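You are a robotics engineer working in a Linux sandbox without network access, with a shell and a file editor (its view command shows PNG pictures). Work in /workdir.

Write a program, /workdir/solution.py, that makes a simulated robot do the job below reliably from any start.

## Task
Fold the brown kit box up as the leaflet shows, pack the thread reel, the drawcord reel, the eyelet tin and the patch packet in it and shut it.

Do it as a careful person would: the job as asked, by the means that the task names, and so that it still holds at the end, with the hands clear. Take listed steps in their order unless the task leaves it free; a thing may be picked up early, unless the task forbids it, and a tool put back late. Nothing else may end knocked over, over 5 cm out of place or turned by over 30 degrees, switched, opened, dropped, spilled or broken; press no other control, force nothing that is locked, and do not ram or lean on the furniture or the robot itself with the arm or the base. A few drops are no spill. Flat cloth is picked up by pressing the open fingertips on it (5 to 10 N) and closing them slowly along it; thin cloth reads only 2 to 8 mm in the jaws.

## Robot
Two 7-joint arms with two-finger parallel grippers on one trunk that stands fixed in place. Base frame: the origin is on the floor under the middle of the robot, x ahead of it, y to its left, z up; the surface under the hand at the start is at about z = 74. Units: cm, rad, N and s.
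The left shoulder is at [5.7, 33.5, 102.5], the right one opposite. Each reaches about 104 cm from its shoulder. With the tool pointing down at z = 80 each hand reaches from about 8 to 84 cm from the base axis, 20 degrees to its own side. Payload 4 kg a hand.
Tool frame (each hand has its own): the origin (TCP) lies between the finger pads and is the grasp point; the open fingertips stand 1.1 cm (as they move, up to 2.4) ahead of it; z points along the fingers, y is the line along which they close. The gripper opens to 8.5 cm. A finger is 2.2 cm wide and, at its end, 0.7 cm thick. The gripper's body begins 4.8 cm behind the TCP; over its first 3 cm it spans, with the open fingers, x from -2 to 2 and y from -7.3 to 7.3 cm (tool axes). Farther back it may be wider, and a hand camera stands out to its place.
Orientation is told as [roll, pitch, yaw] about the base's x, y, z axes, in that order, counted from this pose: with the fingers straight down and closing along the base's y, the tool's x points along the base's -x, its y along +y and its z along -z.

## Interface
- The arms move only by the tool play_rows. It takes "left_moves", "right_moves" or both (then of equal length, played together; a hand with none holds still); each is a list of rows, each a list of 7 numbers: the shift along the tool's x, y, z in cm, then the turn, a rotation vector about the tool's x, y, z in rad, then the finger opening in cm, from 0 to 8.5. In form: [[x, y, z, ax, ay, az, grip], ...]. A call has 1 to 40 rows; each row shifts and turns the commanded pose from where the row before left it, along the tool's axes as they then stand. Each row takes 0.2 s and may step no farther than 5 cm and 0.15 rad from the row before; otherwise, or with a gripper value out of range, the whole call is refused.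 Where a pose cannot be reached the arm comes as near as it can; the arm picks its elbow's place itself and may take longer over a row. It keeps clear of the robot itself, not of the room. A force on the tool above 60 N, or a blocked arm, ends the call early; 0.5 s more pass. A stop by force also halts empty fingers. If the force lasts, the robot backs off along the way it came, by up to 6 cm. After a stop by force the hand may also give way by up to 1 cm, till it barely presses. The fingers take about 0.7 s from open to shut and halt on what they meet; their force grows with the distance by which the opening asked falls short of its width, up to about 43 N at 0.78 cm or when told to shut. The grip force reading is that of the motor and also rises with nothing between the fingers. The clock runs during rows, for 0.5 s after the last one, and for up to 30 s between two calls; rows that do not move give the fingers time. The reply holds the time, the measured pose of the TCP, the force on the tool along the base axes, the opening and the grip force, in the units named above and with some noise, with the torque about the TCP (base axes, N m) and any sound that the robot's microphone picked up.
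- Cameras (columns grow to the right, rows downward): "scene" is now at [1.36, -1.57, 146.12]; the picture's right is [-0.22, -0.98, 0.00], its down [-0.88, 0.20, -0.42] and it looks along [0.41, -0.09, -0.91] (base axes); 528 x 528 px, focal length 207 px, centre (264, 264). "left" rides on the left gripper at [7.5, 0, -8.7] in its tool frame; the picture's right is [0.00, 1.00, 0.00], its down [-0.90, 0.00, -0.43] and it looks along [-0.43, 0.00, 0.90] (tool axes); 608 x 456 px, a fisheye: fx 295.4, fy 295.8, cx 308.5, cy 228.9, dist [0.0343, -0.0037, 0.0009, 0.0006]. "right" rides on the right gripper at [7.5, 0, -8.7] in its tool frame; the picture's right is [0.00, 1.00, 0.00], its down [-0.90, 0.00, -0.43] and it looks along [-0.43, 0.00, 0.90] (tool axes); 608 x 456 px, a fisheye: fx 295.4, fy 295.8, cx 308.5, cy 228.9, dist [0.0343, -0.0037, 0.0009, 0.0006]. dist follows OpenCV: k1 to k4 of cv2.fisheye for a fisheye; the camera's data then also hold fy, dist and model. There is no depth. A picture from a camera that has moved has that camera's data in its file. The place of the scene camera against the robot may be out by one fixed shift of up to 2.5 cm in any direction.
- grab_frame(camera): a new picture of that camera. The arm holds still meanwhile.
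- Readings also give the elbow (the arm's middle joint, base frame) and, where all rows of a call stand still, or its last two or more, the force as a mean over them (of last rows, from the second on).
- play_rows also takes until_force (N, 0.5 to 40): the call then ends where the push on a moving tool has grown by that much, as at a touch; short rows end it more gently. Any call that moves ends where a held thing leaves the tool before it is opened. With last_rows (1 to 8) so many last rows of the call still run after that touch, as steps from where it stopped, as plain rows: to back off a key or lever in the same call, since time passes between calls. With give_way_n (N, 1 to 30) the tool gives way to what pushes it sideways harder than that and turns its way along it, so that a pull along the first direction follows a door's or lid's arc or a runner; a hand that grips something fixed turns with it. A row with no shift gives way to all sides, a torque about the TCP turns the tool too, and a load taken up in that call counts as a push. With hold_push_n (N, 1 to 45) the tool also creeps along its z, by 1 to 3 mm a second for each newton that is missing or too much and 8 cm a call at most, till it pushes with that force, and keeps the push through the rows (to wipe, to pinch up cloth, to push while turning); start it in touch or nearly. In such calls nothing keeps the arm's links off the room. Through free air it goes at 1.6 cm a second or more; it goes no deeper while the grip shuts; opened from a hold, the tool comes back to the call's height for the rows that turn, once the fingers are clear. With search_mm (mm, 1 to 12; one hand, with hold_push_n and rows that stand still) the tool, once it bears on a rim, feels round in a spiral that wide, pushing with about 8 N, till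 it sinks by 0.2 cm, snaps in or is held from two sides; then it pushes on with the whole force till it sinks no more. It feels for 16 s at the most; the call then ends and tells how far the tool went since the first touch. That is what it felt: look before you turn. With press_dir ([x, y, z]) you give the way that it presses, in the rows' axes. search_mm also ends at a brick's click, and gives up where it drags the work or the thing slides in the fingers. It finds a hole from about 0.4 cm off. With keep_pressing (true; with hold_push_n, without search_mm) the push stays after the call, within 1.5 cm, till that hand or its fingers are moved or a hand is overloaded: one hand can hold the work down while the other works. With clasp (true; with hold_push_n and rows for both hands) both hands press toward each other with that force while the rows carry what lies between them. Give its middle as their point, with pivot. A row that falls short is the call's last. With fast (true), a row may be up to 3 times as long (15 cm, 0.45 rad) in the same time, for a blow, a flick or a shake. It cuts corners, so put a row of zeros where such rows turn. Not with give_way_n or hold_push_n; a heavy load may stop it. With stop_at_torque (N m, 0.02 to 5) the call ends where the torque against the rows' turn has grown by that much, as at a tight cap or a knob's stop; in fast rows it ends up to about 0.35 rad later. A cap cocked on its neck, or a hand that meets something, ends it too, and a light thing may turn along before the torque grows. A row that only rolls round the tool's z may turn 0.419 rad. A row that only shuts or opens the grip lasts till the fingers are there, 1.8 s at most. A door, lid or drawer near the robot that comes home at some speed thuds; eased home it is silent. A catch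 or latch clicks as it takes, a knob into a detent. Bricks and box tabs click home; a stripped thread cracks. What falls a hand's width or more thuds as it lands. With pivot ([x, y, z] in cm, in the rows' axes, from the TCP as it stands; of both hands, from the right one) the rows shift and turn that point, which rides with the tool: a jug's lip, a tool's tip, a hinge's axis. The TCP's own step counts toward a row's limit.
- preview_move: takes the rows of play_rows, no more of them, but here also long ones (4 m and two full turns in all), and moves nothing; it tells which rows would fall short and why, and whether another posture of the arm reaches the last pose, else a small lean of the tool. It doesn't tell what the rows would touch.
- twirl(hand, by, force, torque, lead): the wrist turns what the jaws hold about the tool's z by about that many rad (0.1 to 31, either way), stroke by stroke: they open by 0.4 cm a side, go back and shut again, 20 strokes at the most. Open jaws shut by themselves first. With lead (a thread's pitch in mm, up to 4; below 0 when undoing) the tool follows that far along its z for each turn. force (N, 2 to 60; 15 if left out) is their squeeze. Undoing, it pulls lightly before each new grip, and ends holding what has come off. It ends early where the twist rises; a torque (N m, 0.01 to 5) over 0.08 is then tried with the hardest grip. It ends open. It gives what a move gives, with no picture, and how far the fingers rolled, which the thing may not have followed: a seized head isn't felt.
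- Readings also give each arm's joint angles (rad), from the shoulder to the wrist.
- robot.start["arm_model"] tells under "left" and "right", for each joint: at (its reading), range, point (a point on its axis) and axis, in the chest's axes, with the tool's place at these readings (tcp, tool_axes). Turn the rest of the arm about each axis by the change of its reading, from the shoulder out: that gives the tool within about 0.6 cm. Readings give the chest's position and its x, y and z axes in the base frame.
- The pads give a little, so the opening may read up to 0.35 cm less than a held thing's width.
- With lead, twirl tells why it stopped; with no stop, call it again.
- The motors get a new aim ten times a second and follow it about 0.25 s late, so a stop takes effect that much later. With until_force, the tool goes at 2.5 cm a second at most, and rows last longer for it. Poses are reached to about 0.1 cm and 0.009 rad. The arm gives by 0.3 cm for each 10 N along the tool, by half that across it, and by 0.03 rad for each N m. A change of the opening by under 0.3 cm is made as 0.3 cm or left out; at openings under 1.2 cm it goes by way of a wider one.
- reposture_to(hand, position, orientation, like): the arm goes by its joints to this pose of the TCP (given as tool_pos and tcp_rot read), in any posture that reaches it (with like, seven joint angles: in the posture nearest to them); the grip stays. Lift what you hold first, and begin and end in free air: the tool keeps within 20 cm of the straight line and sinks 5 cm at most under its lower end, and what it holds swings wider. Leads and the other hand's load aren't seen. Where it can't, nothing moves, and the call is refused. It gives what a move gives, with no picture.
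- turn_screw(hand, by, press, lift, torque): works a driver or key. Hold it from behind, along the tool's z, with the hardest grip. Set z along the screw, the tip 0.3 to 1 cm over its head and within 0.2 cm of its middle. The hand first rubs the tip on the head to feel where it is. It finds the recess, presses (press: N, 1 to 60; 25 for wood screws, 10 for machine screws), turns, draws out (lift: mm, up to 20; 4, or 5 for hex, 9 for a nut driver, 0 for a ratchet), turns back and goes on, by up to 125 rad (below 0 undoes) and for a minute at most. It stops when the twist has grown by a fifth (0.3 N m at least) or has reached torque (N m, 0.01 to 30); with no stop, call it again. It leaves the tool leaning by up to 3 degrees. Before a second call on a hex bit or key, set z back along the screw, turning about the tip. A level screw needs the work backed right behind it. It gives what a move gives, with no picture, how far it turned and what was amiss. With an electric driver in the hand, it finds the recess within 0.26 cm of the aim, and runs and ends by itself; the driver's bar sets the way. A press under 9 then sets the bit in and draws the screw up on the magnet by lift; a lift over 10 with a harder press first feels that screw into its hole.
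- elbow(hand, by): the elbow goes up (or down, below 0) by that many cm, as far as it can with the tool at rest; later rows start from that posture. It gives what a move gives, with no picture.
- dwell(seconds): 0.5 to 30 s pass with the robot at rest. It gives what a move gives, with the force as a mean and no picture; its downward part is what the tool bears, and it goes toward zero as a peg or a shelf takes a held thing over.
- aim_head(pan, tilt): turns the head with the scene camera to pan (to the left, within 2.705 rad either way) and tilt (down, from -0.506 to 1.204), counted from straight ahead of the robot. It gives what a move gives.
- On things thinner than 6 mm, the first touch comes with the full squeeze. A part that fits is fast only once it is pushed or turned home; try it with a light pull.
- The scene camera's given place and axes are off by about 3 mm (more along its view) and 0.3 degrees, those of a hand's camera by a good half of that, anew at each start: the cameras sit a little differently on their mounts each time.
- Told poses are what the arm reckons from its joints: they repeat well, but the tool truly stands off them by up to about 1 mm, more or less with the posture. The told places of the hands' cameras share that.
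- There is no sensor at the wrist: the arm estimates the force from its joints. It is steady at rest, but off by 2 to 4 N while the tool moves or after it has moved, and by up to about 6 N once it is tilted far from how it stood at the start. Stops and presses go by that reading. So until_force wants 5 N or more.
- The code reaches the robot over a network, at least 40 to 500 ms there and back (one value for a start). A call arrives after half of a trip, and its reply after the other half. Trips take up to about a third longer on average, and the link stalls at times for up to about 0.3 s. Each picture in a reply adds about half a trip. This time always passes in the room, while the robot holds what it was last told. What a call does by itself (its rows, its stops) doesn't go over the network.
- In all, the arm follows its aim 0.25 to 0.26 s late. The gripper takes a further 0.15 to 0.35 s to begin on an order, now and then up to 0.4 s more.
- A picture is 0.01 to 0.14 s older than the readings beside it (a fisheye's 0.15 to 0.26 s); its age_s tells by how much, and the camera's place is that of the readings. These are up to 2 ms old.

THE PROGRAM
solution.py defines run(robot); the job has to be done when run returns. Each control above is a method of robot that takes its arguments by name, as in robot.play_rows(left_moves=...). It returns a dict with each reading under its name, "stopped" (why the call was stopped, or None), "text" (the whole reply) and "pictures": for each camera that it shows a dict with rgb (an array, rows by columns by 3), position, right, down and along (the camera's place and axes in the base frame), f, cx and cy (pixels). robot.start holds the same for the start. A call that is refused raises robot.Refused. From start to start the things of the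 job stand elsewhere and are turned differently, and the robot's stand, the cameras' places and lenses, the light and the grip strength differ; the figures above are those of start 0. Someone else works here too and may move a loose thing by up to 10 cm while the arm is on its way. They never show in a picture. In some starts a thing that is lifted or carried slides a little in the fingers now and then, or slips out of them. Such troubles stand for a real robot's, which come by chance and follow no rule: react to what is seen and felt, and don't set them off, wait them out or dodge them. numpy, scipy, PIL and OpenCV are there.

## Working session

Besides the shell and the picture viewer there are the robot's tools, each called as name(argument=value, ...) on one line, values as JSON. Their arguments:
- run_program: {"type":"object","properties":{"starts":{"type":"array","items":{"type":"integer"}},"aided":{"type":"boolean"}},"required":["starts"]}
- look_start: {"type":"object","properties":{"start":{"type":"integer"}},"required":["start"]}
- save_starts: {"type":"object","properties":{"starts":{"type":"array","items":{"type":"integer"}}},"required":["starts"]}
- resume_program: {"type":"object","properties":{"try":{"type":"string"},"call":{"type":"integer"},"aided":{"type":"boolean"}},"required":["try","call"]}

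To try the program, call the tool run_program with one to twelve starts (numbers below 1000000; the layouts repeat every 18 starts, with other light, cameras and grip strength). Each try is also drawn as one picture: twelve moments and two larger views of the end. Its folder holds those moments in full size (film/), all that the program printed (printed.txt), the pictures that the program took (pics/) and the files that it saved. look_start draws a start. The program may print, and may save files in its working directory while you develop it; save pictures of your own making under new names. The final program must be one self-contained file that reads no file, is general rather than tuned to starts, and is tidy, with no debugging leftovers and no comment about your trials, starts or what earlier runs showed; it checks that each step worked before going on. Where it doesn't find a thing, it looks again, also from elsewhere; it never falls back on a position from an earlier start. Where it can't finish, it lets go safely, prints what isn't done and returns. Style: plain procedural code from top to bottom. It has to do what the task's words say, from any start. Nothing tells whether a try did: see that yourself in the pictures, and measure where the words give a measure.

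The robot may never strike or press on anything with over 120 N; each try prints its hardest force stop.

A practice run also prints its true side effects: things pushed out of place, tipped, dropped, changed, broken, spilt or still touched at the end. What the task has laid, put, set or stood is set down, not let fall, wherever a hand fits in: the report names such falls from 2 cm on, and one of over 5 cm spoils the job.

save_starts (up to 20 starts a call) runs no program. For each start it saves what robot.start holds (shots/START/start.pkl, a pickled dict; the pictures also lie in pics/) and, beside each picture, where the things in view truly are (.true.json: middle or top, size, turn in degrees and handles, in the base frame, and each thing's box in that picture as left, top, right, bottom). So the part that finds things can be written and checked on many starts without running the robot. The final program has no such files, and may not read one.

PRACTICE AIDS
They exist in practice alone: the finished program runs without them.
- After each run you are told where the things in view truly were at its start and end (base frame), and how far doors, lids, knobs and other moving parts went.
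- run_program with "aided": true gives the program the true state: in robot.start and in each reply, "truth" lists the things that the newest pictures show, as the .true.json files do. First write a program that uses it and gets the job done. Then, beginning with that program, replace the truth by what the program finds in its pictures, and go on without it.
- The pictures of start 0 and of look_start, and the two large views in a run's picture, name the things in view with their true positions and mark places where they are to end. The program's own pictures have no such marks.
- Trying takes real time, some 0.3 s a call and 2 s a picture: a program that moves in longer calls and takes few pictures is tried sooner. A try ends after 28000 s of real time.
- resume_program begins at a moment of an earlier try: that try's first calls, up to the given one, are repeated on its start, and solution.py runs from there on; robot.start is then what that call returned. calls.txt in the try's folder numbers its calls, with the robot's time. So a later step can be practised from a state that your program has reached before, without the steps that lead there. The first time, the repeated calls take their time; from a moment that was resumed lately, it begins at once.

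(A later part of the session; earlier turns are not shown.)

View /workdir/dev/m0.png

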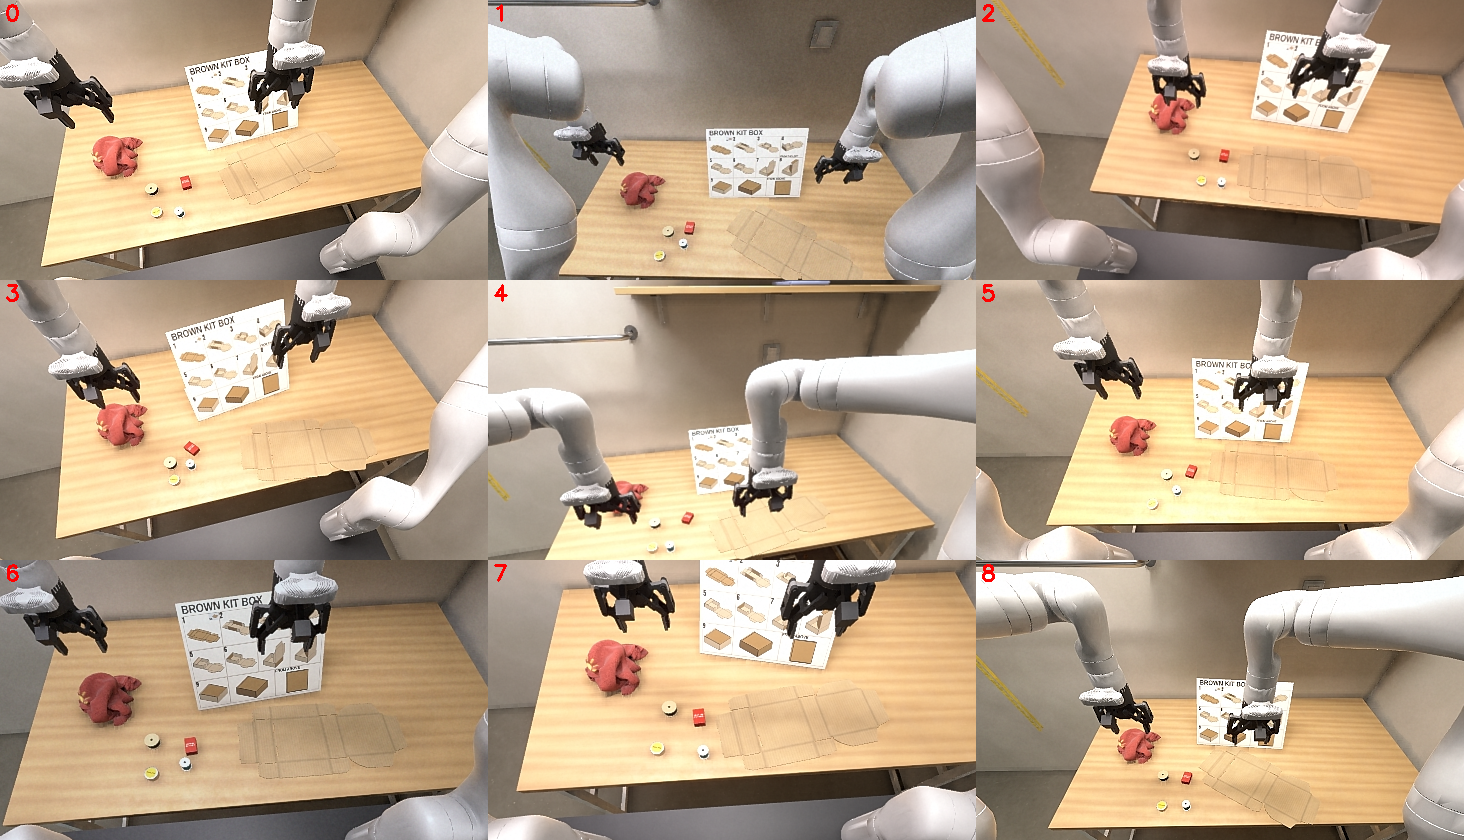

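View /workdir/dev/m1.png

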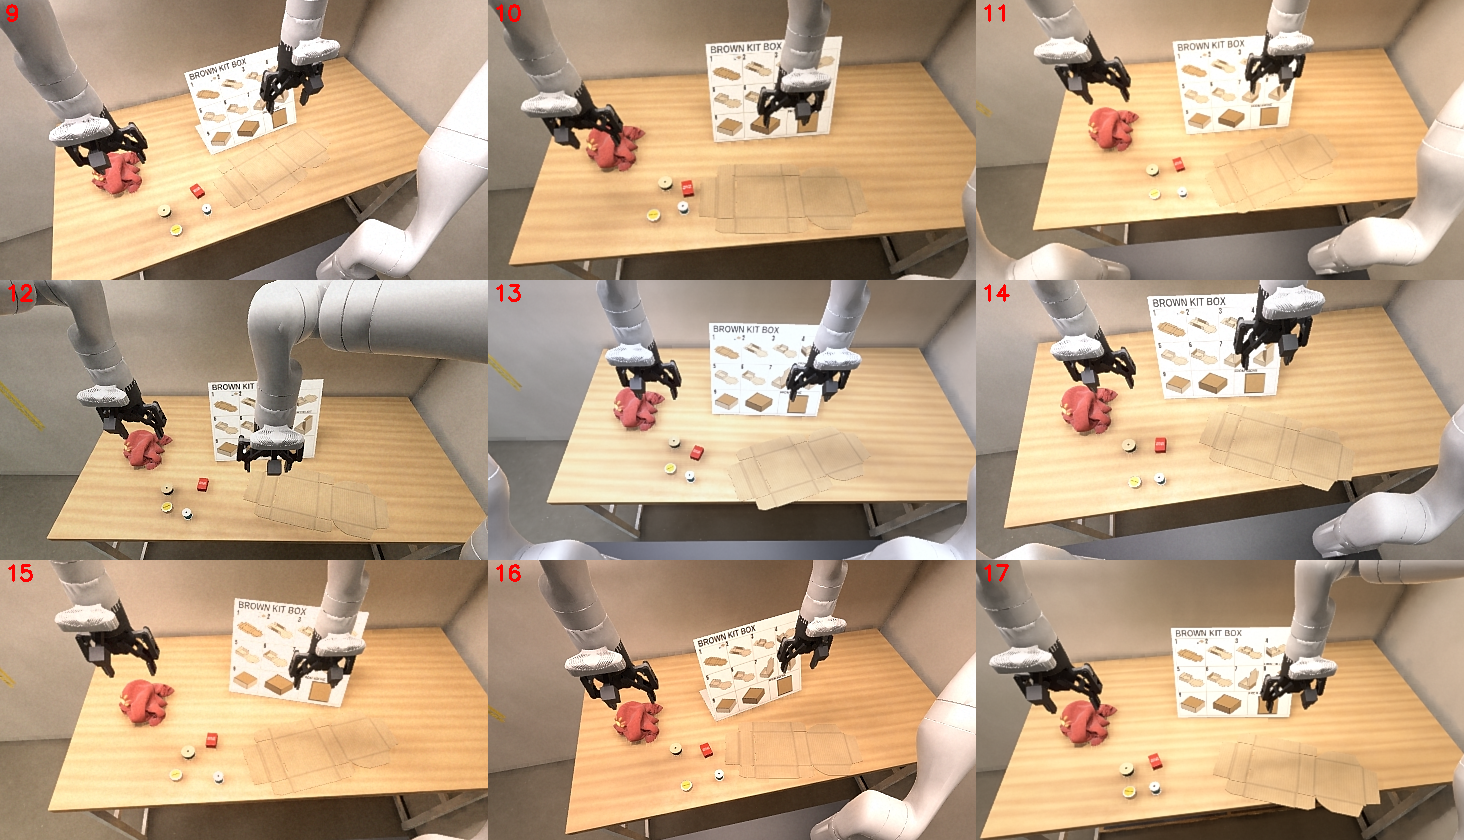

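```bash
cd /workdir && cat > dev/lib0.py <<'E'
import numpy as np, cv2, json, time
from scipy.spatial.transform import Rotation as Rot
np.set_printoptions(precision=2, suppress=True, linewidth=160)
R0 = np.diag([-1.0, 1.0, -1.0])
S = {}
def rot_of(rpy): return Rot.from_euler('xyz', rpy).as_matrix() @ R0
def rpy_of(R): return Rot.from_matrix(R @ R0).as_euler('xyz')
def pose(h):
    r = S['last']; return np.array(r[h+'_tool_pos'], float), rot_of(r[h+'_tcp_rot'])
def rows_to(p0, Ra, p1, Rb, grip, step=3.0, turn=0.13, n=None):
    rv = Rot.from_matrix(Ra.T @ Rb).as_rotvec()
    if n is None: n = int(max(1, np.ceil(np.linalg.norm(p1-p0)/step), np.ceil(np.linalg.norm(rv)/turn)))
    rows=[]; R=Ra
    for i in range(n):
        rows.append([*(R.T @ (p1-p0)/n), *(rv/n), grip]); R = R @ Rot.from_rotvec(rv/n).as_matrix()
    return [[float(v) for v in r] for r in rows]
def move(h, p, R, grip, **kw):
    p0,Ra = pose(h)
    rows = rows_to(p0,Ra,np.array(p,float),R,grip)
    for i in range(0,len(rows),40):
        S['last'] = S['robot'].play_rows(**{h+'_moves':rows[i:i+40]}, **kw)
    q,Rq = pose(h)
    print(h,'to',np.array(p),'at',q,'rot err',round(Rot.from_matrix(Rq.T@R).magnitude(),3),S['last']['stopped'],list(S['last'].get('pictures',{})))
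def cam_pose(campos, look, rightdir):
    # tool pose that puts the hand camera at campos looking along look
    a=np.array(look,float);a/=np.linalg.norm(a); r=np.array(rightdir,float); r-=a*(r@a); r/=np.linalg.norm(r); d=np.cross(a,r)
    C=np.array([[0,1,0],[-0.9026,0,-0.4305],[-0.4305,0,0.9026]]).T
    R=np.array([r,d,a]).T@C.T
    return np.array(campos)-R@np.array([7.5,0,-8.7]),R
E
cat dev/lib0.py > solution.py; cat >> solution.py <<'E'
def run(robot):
    S['robot']=robot; S['last']=robot.start
    print(json.dumps(robot.start['truth']))
    T={t['name']:t for t in robot.start['truth']}
    move('right',[42,-15,104],rot_of([0,-0.6,0]),8.5)
    print(S['last']['text'])
    r=robot.grab_frame(camera='right')
    print(json.dumps(r.get('truth')))
    for y in (-20,-10,0):
      for z,x in ((103,56),(94,50)):
        p,R=cam_pose([x,y,z],[0.72,0,-0.69],[0,1,0])
        move('right',p,R,8.5)
        robot.grab_frame(camera='right')
    for x,y in ((36,-10),(36,-25),(36,-40)):
        p,R=cam_pose([x,y,97],[0.1,0,-1],[0,1,0])
        move('right',p,R,8.5)
        r=robot.grab_frame(camera='right')
        print(json.dumps(r.get('truth')))
E
python3 - <<'E'
import json
T={}
for c in ['scene','left','right']:
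    for t in json.load(open(f'/workdir/shots/6/pics/000_{c}.true.json'))['things']: T[t['name']]=t
for t in T.values(): print(t)
E
```

```text
{'name': 'brown kit box', 'centre': [39.3, -22.1, 74.1], 'size': [15.3, 16.3, 0.3], 'yaw': 180.0, 'tilt': 0, 'foot_top_z': [74.0, 74.3], 'box': [175, 59, 306, 177]}
{'name': 'thread reel', 'centre': [32.7, 13.0, 75.6], 'size': [3.0, 3.0, 3.2], 'yaw': 76.0, 'tilt': 0, 'foot_top_z': [74.0, 77.2], 'box': [480, 72, 514, 102]}
{'name': 'brown kit box inside', 'top': [39.3, -22.3, 74.3], 'size': [12.6, 12.6], 'yaw': 180.0}
{'name': 'drawcord reel', 'centre': [41.5, 23.2, 75.2], 'size': [4.4, 4.4, 2.4], 'yaw': 94.0, 'tilt': 0, 'foot_top_z': [74.0, 76.4], 'box': [521, 136, 554, 171]}
{'name': 'eyelet tin', 'centre': [30.8, 22.9, 75.0], 'size': [3.9, 3.9, 2.0], 'yaw': -107.0, 'tilt': 0, 'foot_top_z': [74.0, 76.0], 'box': [528, 69, 561, 104]}
{'name': 'patch packet', 'centre': [38.9, 11.5, 75.1], 'size': [3.4, 5.0, 2.2], 'yaw': -85.0, 'tilt': 0, 'foot_top_z': [74.0, 76.2], 'box': [464, 107, 501, 149]}
{'name': 'red long-sleeved top', 'centre': [59.1, 39.3, 76.4], 'corners': [[49.4, 33.4, 74.2], [66.8, 29.4, 74.2], [66.5, 44.1, 74.3], [54.5, 46.2, 75.3]], 'top_z': 82.8, 'own_corners': [[60.4, 48.9, 74.5], [67.9, 30.7, 74.3], [61.5, 35.0, 74.8], [53.6, 38.8, 74.3]], 'lies_open': 0.2, 'neck': [65.7, 41.7, 74.1], 'box': [520, 195, 607, 297]}
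{'name': 'leaflet', 'centre': [64.3, -10.6, 87.3], 'size': [42.0, 19.3, 26.5], 'yaw': -84.0, 'tilt': 0, 'foot_top_z': [74.0, 100.5], 'box': [164, 212, 517, 433]}
{'name': 'brown kit box front wall', 'centre': [39.4, -11.4, 74.1], 'moves': 'turns', 'axis': [1.0, -0.01, 0.0], 'pivot': [39.4, -14.0, 74.1], 'now': -0.0, 'shut_open': [90.0, 0.0], 'box': [305, 60, 350, 176]}
{'name': 'brown kit box left front ear', 'centre': [49.6, -11.5, 74.1], 'handles': [[48.6, -9.2, 74.1]], 'moves': 'turns', 'axis': [1.0, -0.01, 0.0], 'pivot': [49.7, -14.4, 74.1], 'now': -0.0, 'shut_open': [90.0, 0.0], 'box': [302, 175, 345, 207]}
{'name': 'brown kit box wall top', 'centre': [39.4, -8.5, 74.1], 'moves': 'turns', 'axis': [1.0, -0.01, 0.0], 'pivot': [39.4, -8.9, 74.1], 'now': -0.0, 'shut_open': [90.0, 0.0], 'box': [339, 64, 355, 173]}
{'name': 'brown kit box inner wall', 'centre': [39.5, -5.7, 74.1], 'handles': [[39.5, -3.9, 74.1]], 'moves': 'turns', 'axis': [1.0, -0.01, 0.0], 'pivot': [39.5, -8.2, 74.1], 'now': 0.0, 'shut_open': [90.0, 0.0], 'box': [343, 64, 395, 174]}
{'name': 'brown kit box left side', 'centre': [49.6, -22.2, 74.1], 'moves': 'turns', 'axis': [-0.01, -1.0, 0.0], 'pivot': [47.0, -22.2, 74.1], 'now': -0.0, 'shut_open': [90.0, 0.0], 'box': [194, 173, 303, 209]}
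{'name': 'brown kit box right front ear', 'centre': [29.2, -11.3, 74.1], 'handles': [[29.7, -9.0, 74.1]], 'moves': 'turns', 'axis': [1.0, -0.01, 0.0], 'pivot': [29.1, -14.2, 74.1], 'now': -0.0, 'shut_open': [90.0, 0.0], 'box': [304, 25, 352, 61]}
{'name': 'brown kit box right side', 'centre': [29.1, -22.0, 74.1], 'moves': 'turns', 'axis': [0.01, 1.0, 0.0], 'pivot': [31.7, -22.1, 74.1], 'now': -0.0, 'shut_open': [90.0, 0.0], 'box': [180, 22, 305, 70]}
{'name': 'brown kit box back wall', 'centre': [39.2, -32.8, 74.1], 'moves': 'turns', 'axis': [-1.0, 0.01, 0.0], 'pivot': [39.3, -30.3, 74.1], 'now': -0.0, 'shut_open': [90.0, 0.0], 'box': [140, 65, 203, 178]}
```

look_start(start=6)

```text
time: 0.0
left_tool_pos: [53.72, 32.25, 100.16]
left_tcp_rot: [-0.002, 0.0, 0.001]
left_force: [0.0, 0.0, 0.0]
left_moment: [0.0, 0.0, 0.0]
left_opening: 8.53
left_grasp_force: 0.0
left_joint angles: [-0.531, 0.609, -0.948, 1.419, 0.492, 1.363, 2.712]
left_elbow: [26.01, 45.7, 137.3]
right_tool_pos: [43.94, -13.6, 105.77]
right_tcp_rot: [0.0, -0.002, 0.002]
right_force: [0.0, 0.0, 0.0]
right_moment: [0.0, 0.0, 0.0]
right_opening: 8.53
right_grasp_force: 0.1
right_joint angles: [-0.003, 0.356, -0.677, 1.468, 0.223, 1.395, 2.459]
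right_elbow: [20.29, -33.7, 142.1]
chest position: [-0.01, -0.01, 102.48]
chest axes: [[1.0, 0.0004, 0.0], [-0.0004, 1.0, 0.0], [0.0, 0.0, 1.0]]
head pan, tilt: [-0.087, 1.145]
pictures: runs/002_start6/pics/000_scene.png, runs/002_start6/pics/000_right.png, runs/002_start6/pics/000_left.png
```

run_program(starts=[1], aided=true)

```text
start 1: the program ran to its end; ended at 21 s after 20 calls; force stops 0; side effects: none; picture: runs/003_start1/film.png
truly, at the start (base frame, cm): brown kit box middle [39.9, -17.3, 74.1], turned 148.0 degrees; thread reel middle [36.4, 18.8, 75.6], turned 109.0 degrees; brown kit box inside top [39.8, -17.4, 74.3], turned 148.0 degrees; drawcord reel middle [41.8, 25.9, 75.2], turned 128.0 degrees; eyelet tin middle [31.6, 27.1, 75.0], turned -79.0 degrees; patch packet middle [43.9, 17.6, 75.1], turned -93.0 degrees; red long-sleeved top middle [64.1, 44.3, 76.4], its own corners (two of the hem, then the upper outer ends) [[65.4, 53.9, 74.5], [72.9, 35.7, 74.3], [66.6, 40.0, 74.8], [58.6, 43.7, 74.3]], the middle of its top edge [70.7, 46.7, 74.1], 20% lying open; brown kit box left back ear middle [42.9, -31.7, 74.1], turned to 0.0 degrees (shut 90.0, open 0.0); brown kit box left side middle [48.6, -22.7, 74.1], turned to -0.0 degrees (shut 90.0, open 0.0); brown kit box left lid wing middle [36.5, -40.2, 74.1], turned to 0.0 degrees (shut 90.0, open 0.0); brown kit box back wall middle [34.2, -26.4, 74.1], turned to -0.0 degrees (shut 90.0, open 0.0); brown kit box left front ear middle [54.2, -13.5, 74.1], turned to -0.0 degrees (shut 90.0, open 0.0); brown kit box lid middle [28.9, -35.1, 74.1], turned to -0.0 degrees (shut 90.0, open 0.0); leaflet middle [70.8, -9.8, 87.3], turned -88.0 degrees; brown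 kit box front wall middle [45.5, -8.2, 74.1], turned to -0.0 degrees (shut 90.0, open 0.0); brown kit box right back ear middle [25.6, -21.0, 74.1], turned to 0.0 degrees (shut 90.0, open 0.0)
truly, at the end (base frame, cm): brown kit box middle [39.9, -17.3, 74.1], turned 148.0 degrees; thread reel middle [36.4, 18.8, 75.6], turned 109.0 degrees; brown kit box inside top [39.8, -17.4, 74.3], turned 148.0 degrees; drawcord reel middle [41.8, 25.9, 75.2], turned 128.0 degrees; eyelet tin middle [31.6, 27.1, 75.0], turned -79.0 degrees; patch packet middle [43.9, 17.6, 75.1], turned -93.0 degrees; brown kit box left lid wing middle [36.5, -40.2, 74.1], turned to 0.0 degrees (shut 90.0, open 0.0); brown kit box left back ear middle [42.9, -31.7, 74.1], turned to 0.0 degrees (shut 90.0, open 0.0); brown kit box lid middle [28.9, -35.1, 74.1], turned to -0.0 degrees (shut 90.0, open 0.0); brown kit box back wall middle [34.2, -26.4, 74.1], turned to -0.0 degrees (shut 90.0, open 0.0); brown kit box lid flap middle [23.7, -43.3, 74.1], turned to 0.0 degrees (shut 90.0, open 0.0); brown kit box left side middle [48.6, -22.7, 74.1], turned to -0.0 degrees (shut 90.0, open 0.0); red long-sleeved top middle [64.1, 44.3, 76.4], its own corners (two of the hem, then the upper outer ends) [[65.4, 53.9, 74.5], [72.9, 35.7, 74.3], [66.6, 40.0, 74.8], [58.6, 43.7, 74.3]], the middle of its top edge [70.7, 46.7, 74.1], 20% lying open; brown kit box right lid wing middle [20.9, -30.5, 74.1], turned to 0.0 degrees (shut 90.0, open 0.0); brown kit box right back ear middle [25.6, -21.0, 74.1], turned to 0.0 degrees (shut 90.0, open 0.0); brown kit box right side middle [31.2, -11.9, 74.1], turned to -0.0 degrees (shut 90.0, open 0.0)
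truly, parts that move: brown kit box left back ear turns from 90 (shut) to 0 (open) degrees: 0 at the start, 0 to 0 on the way, 0 at the end; brown kit box left side turns from 90 (shut) to 0 (open) degrees: -0 at the start, -0 to -0 on the way, -0 at the end; brown kit box left lid wing turns from 90 (shut) to 0 (open) degrees: 0 at the start, 0 to 0 on the way, 0 at the end; brown kit box back wall turns from 90 (shut) to 0 (open) degrees: -0 at the start, -0 to -0 on the way, -0 at the end; brown kit box left front ear turns from 90 (shut) to 0 (open) degrees: -0 at the start, -0 to -0 on the way, -0 at the end; brown kit box lid turns from 90 (shut) to 0 (open) degrees: -0 at the start, -0 to -0 on the way, -0 at the end; brown kit box front wall turns from 90 (shut) to 0 (open) degrees: -0 at the start, -0 to -0 on the way, -0 at the end; brown kit box right back ear turns from 90 (shut) to 0 (open) degrees: 0 at the start, 0 to 0 on the way, 0 at the end
8, 25.9, 75.2], "size": [4.4, 4.4, 2.4], "yaw": 128.0, "tilt": 0, "foot_top_z": [74.0, 76.4]}, {"name": "eyelet tin", "centre": [31.6, 27.1, 75.0], "size": [3.9, 3.9, 2.0], "yaw": -79.0, "tilt": 0, "foot_top_z": [74.0, 76.0]}, {"name": "patch packet", "centre": [43.9, 17.6, 75.1], "size": [3.4, 5.0, 2.2], "yaw": -93.0, "tilt": 0, "foot_top_z": [74.0, 76.2]}, {"name": "brown kit box left lid wing", "centre": [36.5, -40.2, 74.1], "handles": [[37.2, -42.0, 74.1]], "moves": "turns", "axis": [-0.53, -0.85, 0.0], "pivot": [35.0, -38.9, 74.1], "now": 0.0, "shut_open": [90.0, 0.0]}, {"name": "brown kit box left back ear", "centre": [42.9, -31.7, 74.1], "handles": [[40.9, -33.1, 74.1]], "moves": "turns", "axis": [-0.85, 0.53, 0.0], "pivot": [44.5, -29.3, 74.1], "now": 0.0, "shut_open": [90.0, 0.0]}, {"name": "brown kit box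 lid", "centre": [28.9, -35.1, 74.1], "moves": "turns", "axis": [-0.85, 0.53, 0.0], "pivot": [32.9, -28.6, 74.1], "now": -0.0, "shut_open": [90.0, 0.0]}, {"name": "brown kit box back wall", "centre": [34.2, -26.4, 74.1], "moves": "turns", "axis": [-0.85, 0.53, 0.0], "pivot": [35.6, -24.2, 74.1], "now": -0.0, "shut_open": [90.0, 0.0]}, {"name": "brown kit box lid flap", "centre": [23.7, -43.3, 74.1], "handles": [[23.0, -44.5, 74.1]], "moves": "turns", "axis": [-0.85, 0.53, 0.0], "pivot": [24.9, -41.6, 74.1], "now": 0.0, "shut_open": [90.0, 0.0]}, {"name": "brown kit box left side", "centre": [48.6, -22.7, 74.1], "moves": "turns", "axis": [-0.53, -0.85, 0.0], "pivot": [46.4, -21.3, 74.1], "now": -0.0, "shut_open": [90.0, 0.0]}, {"name": "red long-sleeved top", "centre": [64.1, 44.3, 76.4], "corners": [[54.4, 38.4, 74.2], [71.9, 34.4, 74.2], [71.5, 49.0, 74.3], [59.6, 51.2, 75.3]], "top_z": 82.8, "own_corners": [[65.4, 53.9, 74.5], [72.9, 35.7, 74.3], [66.6, 40.0, 74.8], [58.6, 43.7, 74.3]], "lies_open": 0.2, "neck": [70.7, 46.7, 74.1]}, {"name": "brown kit box right lid wing", "centre": [20.9, -30.5, 74.1], "handles": [[19.0, -30.7, 74.1]], "moves": "turns", "axis": [0.53, 0.85, 0.0], "pivot": [22.7, -31.3, 74.1], "now": 0.0, "shut_open": [90.0, 0.0]}, {"name": "brown kit box right back ear", "centre": [25.6, -21.0, 74.1], "handles": [[24.8, -23.1, 74.1]], "moves": "turns", "axis": [-0.85, 0.53, 0.0], "pivot": [27.0, -18.5, 74.1], "now": 0.0, "shut_open": [90.0, 0.0]}, {"name": "brown kit box right side", "centre": [31.2, -11.9, 74.1], "moves": "turns", "axis": [0.53, 0.85, 0.0], "pivot": [33.4, -13.3, 74.1], "now": -0.0, "shut_open": [90.0, 0.0]}]
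```

```bash
cd /workdir && ls -R runs/003_start1 | head -80; cat runs/003_start1/calls.txt | cut -c1-250; grep -v '^\[{' runs/003_start1/printed.txt | head -60
```

```text
runs/003_start1:
calls.txt
film
film.png
pics
printed.txt
solution.py

runs/003_start1/film:
00_0s.png
01_0s.png
02_5s.png
03_5s.png
04_5s.png
05_11s.png
06_11s.png
07_17s.png
08_17s.png
09_17s.png
10_21s.png
11_21s.png

runs/003_start1/pics:
000_left.json
000_left.png
000_right.json
000_right.png
000_scene.json
000_scene.png
002_right.json
002_right.png
005_right.json
005_right.png
007_right.json
007_right.png
009_right.json
009_right.png
012_right.json
012_right.png
014_right.json
014_right.png
016_right.json
016_right.png
019_right.json
019_right.png
021_right.json
021_right.png
023_right.json
023_right.png
1 2.3 s play_rows
2 2.5 s grab_frame
3 5.1 s play_rows
4 5.3 s grab_frame
5 6.8 s play_rows
6 7.1 s grab_frame
7 8.8 s play_rows
8 9.0 s grab_frame
9 10.7 s play_rows
10 10.8 s grab_frame
11 13.1 s play_rows
12 13.2 s grab_frame
13 14.7 s play_rows
14 14.8 s grab_frame
15 17.1 s play_rows
16 17.3 s grab_frame
17 19.2 s play_rows
18 19.3 s grab_frame
19 21.0 s play_rows
20 21.1 s grab_frame
right to [ 42 -15 104] at [ 41.95 -15.01 104.08] rot err 0.007 None []
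time: 2.3
left_tool_pos: [55.76, 44.06, 99.58]
left_tcp_rot: [0.0, 0.0, 0.0]
left_force: [0.0, 1.1, -0.3]
left_moment: [-0.32, -0.09, -0.18]
left_opening: 8.52
left_grasp_force: 0.0
left_joint angles: [0.305, 0.637, 0.956, 1.356, -0.515, 1.407, -2.505]
left_elbow: [30.5, 26.09, 135.99]
right_tool_pos: [41.95, -15.01, 104.08]
right_tcp_rot: [0.0, -0.606, 0.003]
right_force: [-1.4, -0.7, 0.2]
right_moment: [0.13, -0.23, 0.08]
right_opening: 8.52
right_grasp_force: 0.0
right_joint angles: [2.122, 0.635, 2.07, 2.142, -0.696, 0.782, -2.906]
right_elbow: [-6.1, -10.59, 136.01]
right joints allow a turn about the tool's z of: [0.0, -6.283]
chest position: [0.01, -0.0, 102.47]
chest axes: [[1.0, 0.0, 0.0], [0.0, 1.0, 0.0], [0.0, 0.0, 1.0]]
head pan, tilt: [0.024, 0.925]
right to [ 66.09 -20.    97.52] at [ 66.08 -20.12  97.22] rot err 0.01 None []
right to [ 60.09 -20.    88.52] at [ 60.1  -19.97  88.54] rot err 0.006 None []
right to [ 66.09 -10.    97.52] at [ 66.13 -10.07  97.57] rot err 0.007 None []
right to [ 60.09 -10.    88.52] at [60.06 -9.89 88.48] rot err 0.004 None []
right to [66.09  0.   97.52] at [66.   -0.17 97.39] rot err 0.006 None []
right to [60.09  0.   88.52] at [60.06 -0.01 88.46] rot err 0.005 None []
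right to [ 40.11 -10.    86.27] at [40.03 -9.93 86.45] rot err 0.003 None []
right to [ 40.11 -25.    86.27] at [ 40.09 -25.03  86.29] rot err 0.006 None []
right to [ 40.11 -40.    86.27] at [ 40.05 -40.04  86.31] rot err 0.004 None []
```

```bash
cd /workdir && python3 -c "
import cv2,numpy as np
d='runs/003_start1/pics/'
for nm,ids in (('a',['005','009','014','007']),('b',['012','016','019','021'])):
    ims=[cv2.rotate(cv2.imread(d+i+'_right.png'),cv2.ROTATE_180) for i in ids]
    cv2.imwrite('dev/v'+nm+'.png',np.vstack([np.hstack(ims[:2]),np.hstack(ims[2:])]))
"
```

```text
(no output)
```

View /workdir/dev/va.png

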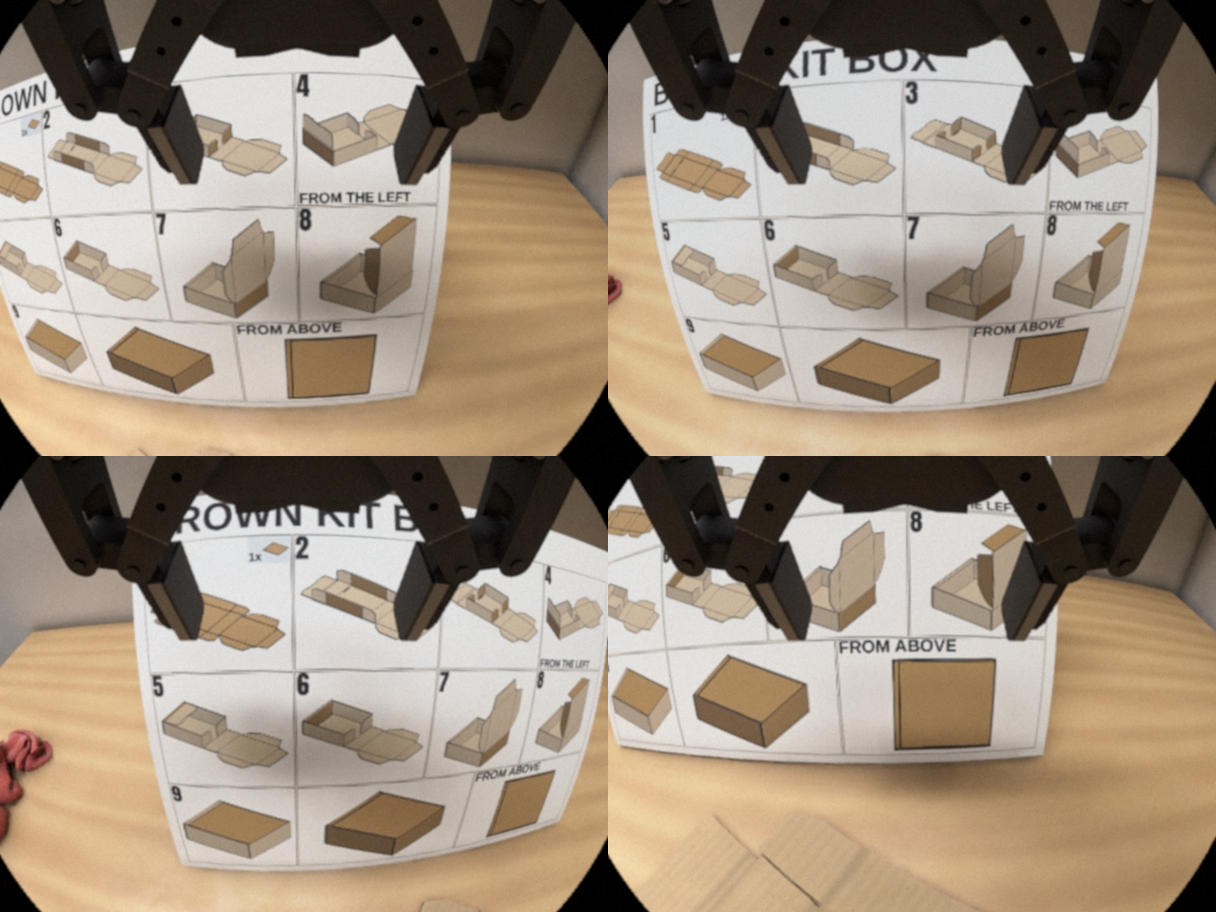

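View /workdir/dev/vb.png

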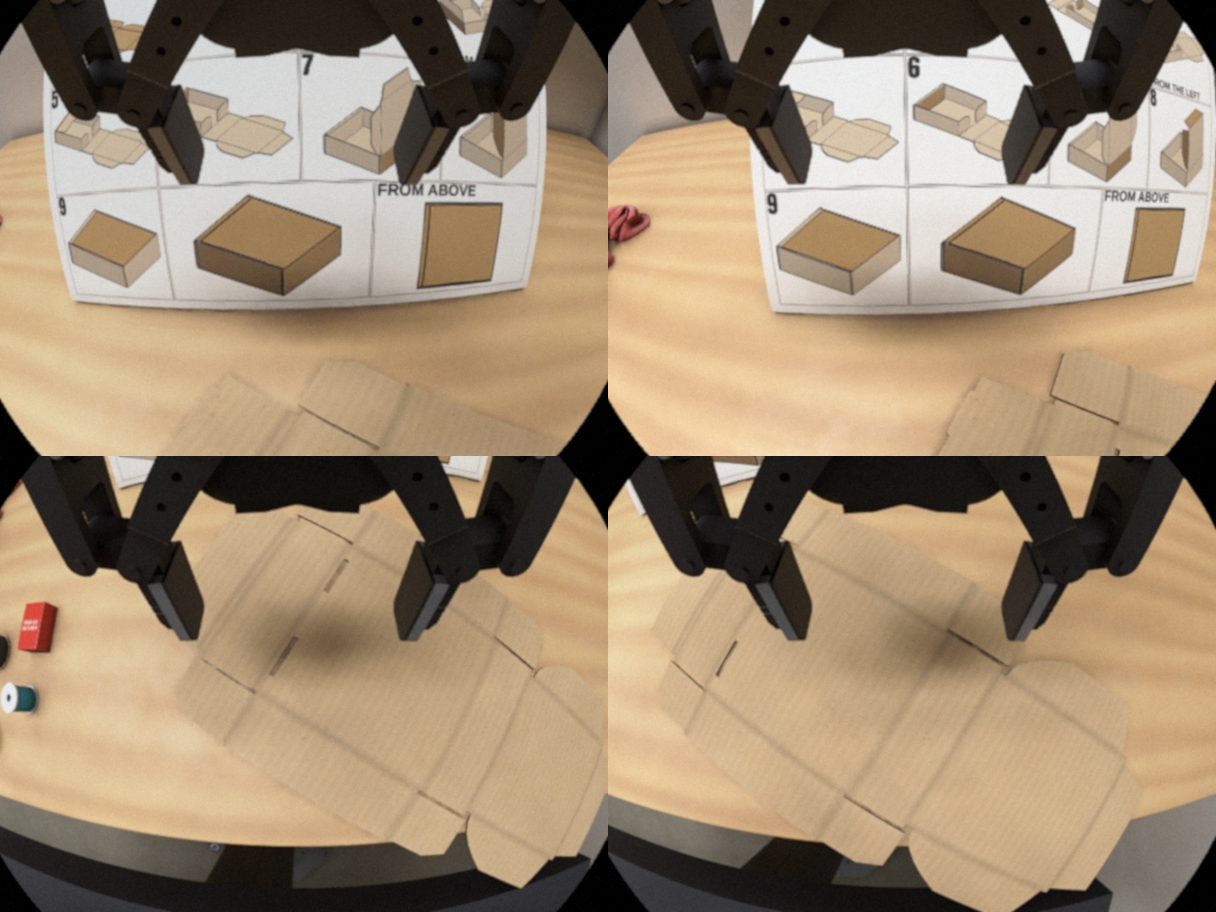

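```bash
cd /workdir && cat > dev/vis.py <<'E'
import numpy as np, cv2, json
def load(path):
    c=json.load(open(path[:-4]+'.json')); c={k:(np.array(v) if isinstance(v,list) else v) for k,v in c.items()}
    c['rgb']=cv2.imread(path)[:,:,::-1].copy(); return c
def project(c,P):
    d=np.asarray(P,float)-c['position']
    x,y,z=d@c['right'],d@c['down'],d@c['along']
    if c.get('model')=='fisheye':
        r=np.hypot(x,y)+1e-9; t=np.arctan2(r,z); k=c['dist']
        td=t*(1+k[0]*t**2+k[1]*t**4+k[2]*t**6+k[3]*t**8)
        return np.stack([c['cx']+c['f']*td*x/r,c['cy']+c['fy']*td*y/r],-1)
    return np.stack([c['cx']+c['f']*x/z,c['cy']+c['f']*y/z],-1)
def rectify(c,o,ex,ey,xs,ys):
    P=o+xs[None,:,None]*ex+ys[:,None,None]*ey
    uv=project(c,P).astype(np.float32)
    return cv2.remap(c['rgb'],uv[...,0],uv[...,1],cv2.INTER_CUBIC)
E
python3 - <<'E'
import json,numpy as np,sys
sys.path.insert(0,'/workdir/dev')
from vis import *
# averaged geometry in the box frame: X toward the box's left side(+x base at yaw 180), Y toward the front wall
acc={}
def add(things):
    T={t['name']:t for t in things}
    if 'brown kit box' not in T: return
    b=T['brown kit box']; a=np.radians(b['yaw']-180)
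    if 'brown kit box front wall' in T:
        ax=T['brown kit box front wall']['axis']; a=0.5*(np.arctan2(np.sin(a),np.cos(a))+np.arctan2(ax[1],ax[0]))
    R=np.array([[np.cos(a),-np.sin(a),0],[np.sin(a),np.cos(a),0],[0,0,1]]); c=np.array(b['centre'])*[1,1,0]
    for n,t in T.items():
        if n.startswith('brown kit box '):
            for k in ('centre','pivot','top'):
                if k in t: acc.setdefault((n,k),[]).append(R.T@(np.array(t[k])-c))
            if 'handles' in t: acc.setdefault((n,'handle'),[]).append(R.T@(np.array(t['handles'][0])-c))
            if 'axis' in t: acc.setdefault((n,'axis'),[]).append(R.T@(np.array(t['axis'])))
for i in range(18):
    th=[]
    for c in ['scene','left','right']: th+=json.load(open(f'/workdir/shots/{i}/pics/000_{c}.true.json'))['things']
    add(th)
for l in open('/workdir/runs/003_start1/printed.txt'):
    if l.startswith('[{'): add(json.loads(l))
for k in sorted(acc): print(k[0][14:],k[1],np.round(np.mean(acc[k],0),2),len(acc[k]))
a=np.radians(148-180.); ex=np.array([np.cos(a),np.sin(a),0]); ey=np.array([-np.sin(a),np.cos(a),0])
out=[]
for i in ('019','021','023'):
    c=load(f'/workdir/runs/003_start1/pics/{i}_right.png')
    im=rectify(c,np.array([39.9,-17.3,74.3]),-ey,-ex,np.arange(-22,35,.04),np.arange(-15,15,.04)).copy()
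    im=np.clip((im.astype(float)-110)*2.2+20,0,255).astype(np.uint8)
    for v in range(-20,35,5): cv2.putText(im,str(-v),(int((v+22)*25),15),0,0.4,(255,0,0)); cv2.line(im,(int((v+22)*25),0),(int((v+22)*25),20),(255,0,0))
    for v in range(-10,15,5): cv2.putText(im,str(-v),(5,int((v+15)*25)),0,0.4,(255,0,0)); cv2.line(im,(0,int((v+15)*25)),(20,int((v+15)*25)),(255,0,0))
    cv2.imwrite(f'/workdir/dev/rect{i}.png',im[:,:,::-1])
E
```

```text
back wall axis [-1. -0.  0.] 23
back wall centre [  0.   -10.74  74.1 ] 23
back wall pivot [-0.   -8.15 74.1 ] 23
front wall axis [1. 0. 0.] 22
front wall centre [-3.000e-02  1.072e+01  7.410e+01] 22
front wall pivot [-2.00e-02  8.17e+00  7.41e+01] 22
inner wall axis [1. 0. 0.] 14
inner wall centre [-1.000e-02  1.647e+01  7.410e+01] 14
inner wall handle [-0.   18.19 74.1 ] 14
inner wall pivot [-1.000e-02  1.395e+01  7.410e+01] 14
inside top [-0.   -0.16 74.3 ] 23
left back ear axis [-1. -0.  0.] 15
left back ear centre [ 10.2  -10.66  74.1 ] 15
left back ear handle [  9.22 -12.86  74.1 ] 15
left back ear pivot [10.27 -7.79 74.1 ] 15
left front ear axis [1. 0. 0.] 21
left front ear centre [10.17 10.77 74.1 ] 21
left front ear handle [ 9.18 13.02 74.1 ] 21
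left front ear pivot [10.25  7.84 74.1 ] 21
left lid wing axis [ 0. -1.  0.] 8
left lid wing centre [  9.21 -21.25  74.1 ] 8
left lid wing handle [ 10.74 -22.42  74.1 ] 8
left lid wing pivot [  7.25 -20.93  74.1 ] 8
left side axis [ 0. -1.  0.] 23
left side centre [1.022e+01 2.000e-02 7.410e+01] 23
left side pivot [7.65e+00 2.00e-02 7.41e+01] 23
lid axis [-1. -0.  0.] 9
lid centre [ 5.000e-02 -2.094e+01  7.410e+01] 9
lid pivot [ 2.000e-02 -1.329e+01  7.410e+01] 9
lid flap axis [-1. -0.  0.] 1
lid flap centre [ 4.000e-02 -3.063e+01  7.410e+01] 1
lid flap handle [  0.08 -32.02  74.1 ] 1
lid flap pivot [  0.16 -28.56  74.1 ] 1
right back ear axis [-1. -0.  0.] 16
right back ear centre [-10.18 -10.69  74.1 ] 16
right back ear handle [ -9.75 -12.88  74.1 ] 16
right back ear pivot [-10.28  -7.83  74.1 ] 16
right front ear axis [ 1. -0.  0.] 13
right front ear centre [-10.21  10.74  74.1 ] 13
right front ear handle [-9.78 13.   74.1 ] 13
right front ear pivot [-10.27   7.82  74.1 ] 13
right lid wing axis [0. 1. 0.] 3
right lid wing centre [ -9.14 -21.24  74.1 ] 3
right lid wing handle [-10.68 -22.42  74.1 ] 3
right lid wing pivot [ -7.19 -20.95  74.1 ] 3
right side axis [-0.  1.  0.] 21
right side centre [-1.022e+01 -1.000e-02  7.410e+01] 21
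right side pivot [-7.63e+00 -2.00e-02  7.41e+01] 21
wall top axis [1. 0. 0.] 18
wall top centre [-2.000e-02  1.363e+01  7.410e+01] 18
wall top pivot [-2.000e-02  1.325e+01  7.410e+01] 18
```

View /workdir/dev/rect019.png

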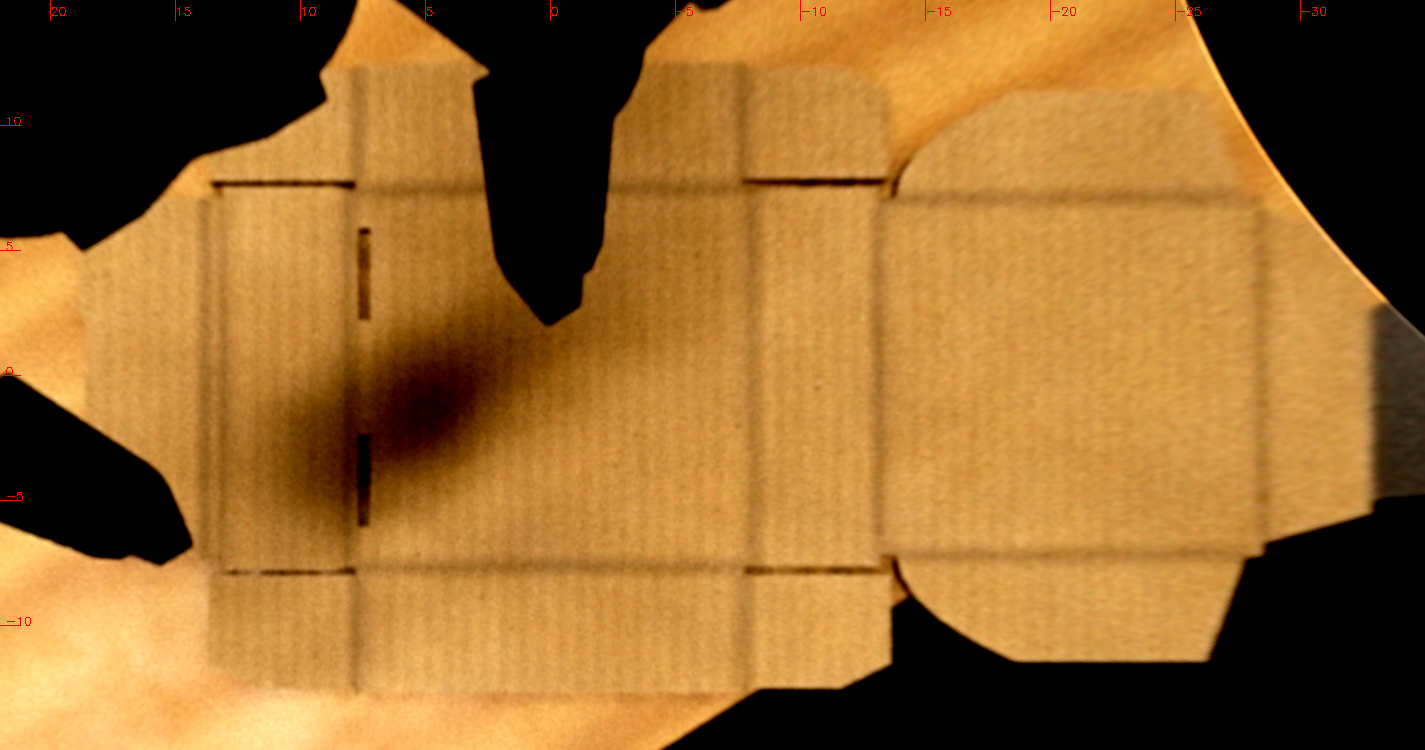

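View /workdir/dev/rect021.png

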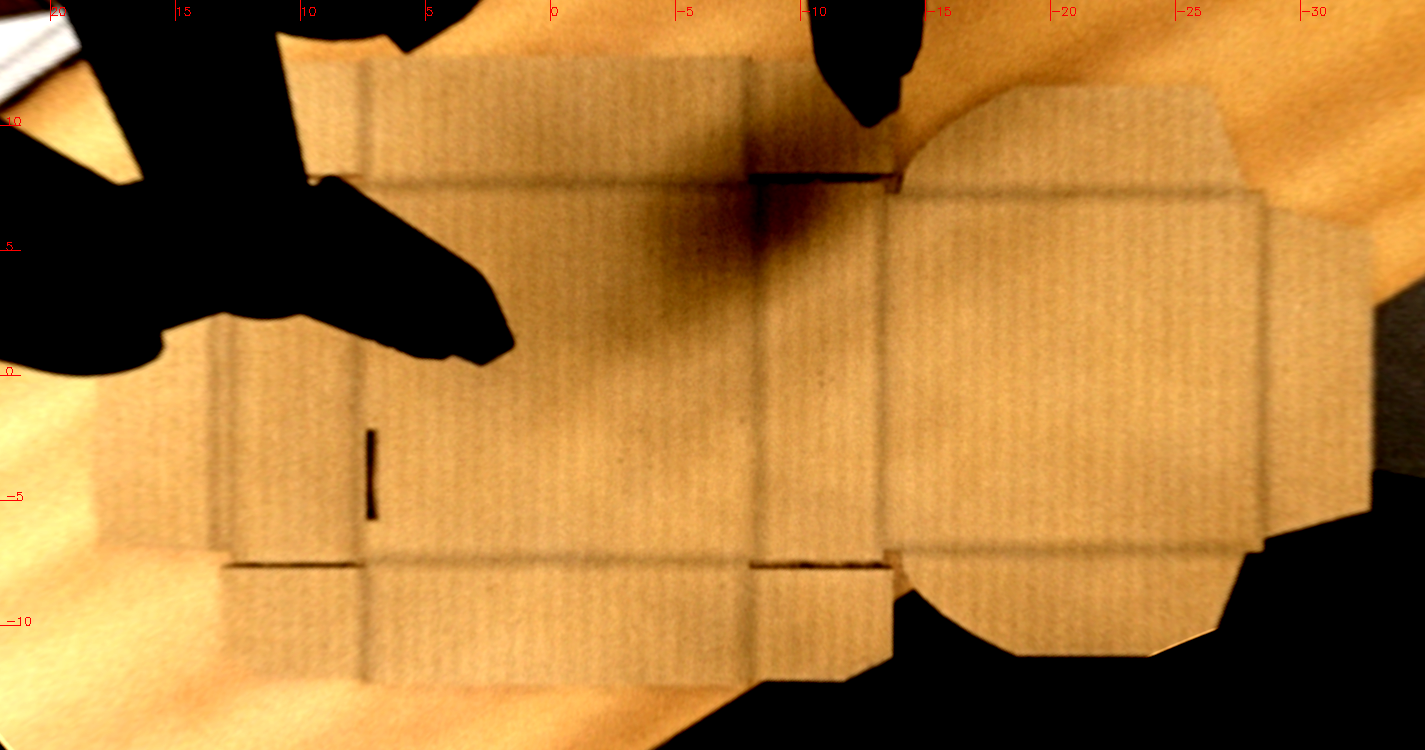

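```bash
cd /workdir && cat dev/lib0.py > solution.py; cat >> solution.py <<'E'
def show(tag,h='right'):
    r=S['last']; print(tag,'t',r['time'],r[h+'_tool_pos'],r[h+'_tcp_rot'],'F',r[h+'_force'],'op',r[h+'_opening'],r[h+'_grasp_force'],r['stopped'])
def play(tag,rows,h='right',**kw):
    S['last']=S['robot'].play_rows(**{h+'_moves':rows},**kw); show(tag,h)
def run(robot):
    S['robot']=robot; S['last']=robot.start
    move('right',[30,0,82],rot_of([0,0,0]),8.5); show('a')
    for i in range(3): play('zero',[[0,0,0,0,0,0,8.5]]*2)
    for g in (8.5,6,4,2,0):
        play('grip',[[0,0,0,0,0,0,g]]*2)
        move('right',[30,0,77.5],rot_of([0,0,0]),g); show('above')
        play('touch',[[0,0,0.2,0,0,0,g]]*20,until_force=6)
        print(S['last']['text'][:300] if g==8.5 else '')
        play('zero',[[0,0,0,0,0,0,g]]*3)
        play('zero',[[0,0,0,0,0,0,g]]*3)
        play('in.2',[[0,0,0.2,0,0,0,g]]+[[0,0,0,0,0,0,g]]*3)
        play('zero',[[0,0,0,0,0,0,g]]*3)
        play('in.2',[[0,0,0.2,0,0,0,g]]+[[0,0,0,0,0,0,g]]*3)
        play('zero',[[0,0,0,0,0,0,g]]*3)
        play('out 2',[[0,0,-2,0,0,0,g]]+[[0,0,0,0,0,0,g]]*3)
    play('hold',[[0,0,0,0,0,0,0]]*10,hold_push_n=15,keep_pressing=True)
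    print(S['last']['text'])
    S['last']=robot.dwell(seconds=2); show('dwell')
    play('out 2',[[0,0,-2,0,0,0,0]]+[[0,0,0,0,0,0,0]]*3)
    # views of the closed gripper from the other hand
    move('right',[35,-5,92],rot_of([0,0,0]),0)
    move('left',[40,25,98],rot_of([0,0,0]),8.5)
    p,R=cam_pose([35,22,99],[0,-1,-0.15],[1,0,0])
    print(p,rpy_of(R))
    move('left',p,R,8.5)
    for g in (0,8.5):
      for yaw in (0,1.57):
        move('right',[35,-5,92],rot_of([0,0,yaw]),g); play('z',[[0,0,0,0,0,0,g]]*5)
        robot.grab_frame(camera='left')
    print(robot.preview_move(left_moves=[[0,0,30,0,0,0,8.5]]))
E
```

```text
(no output)
```

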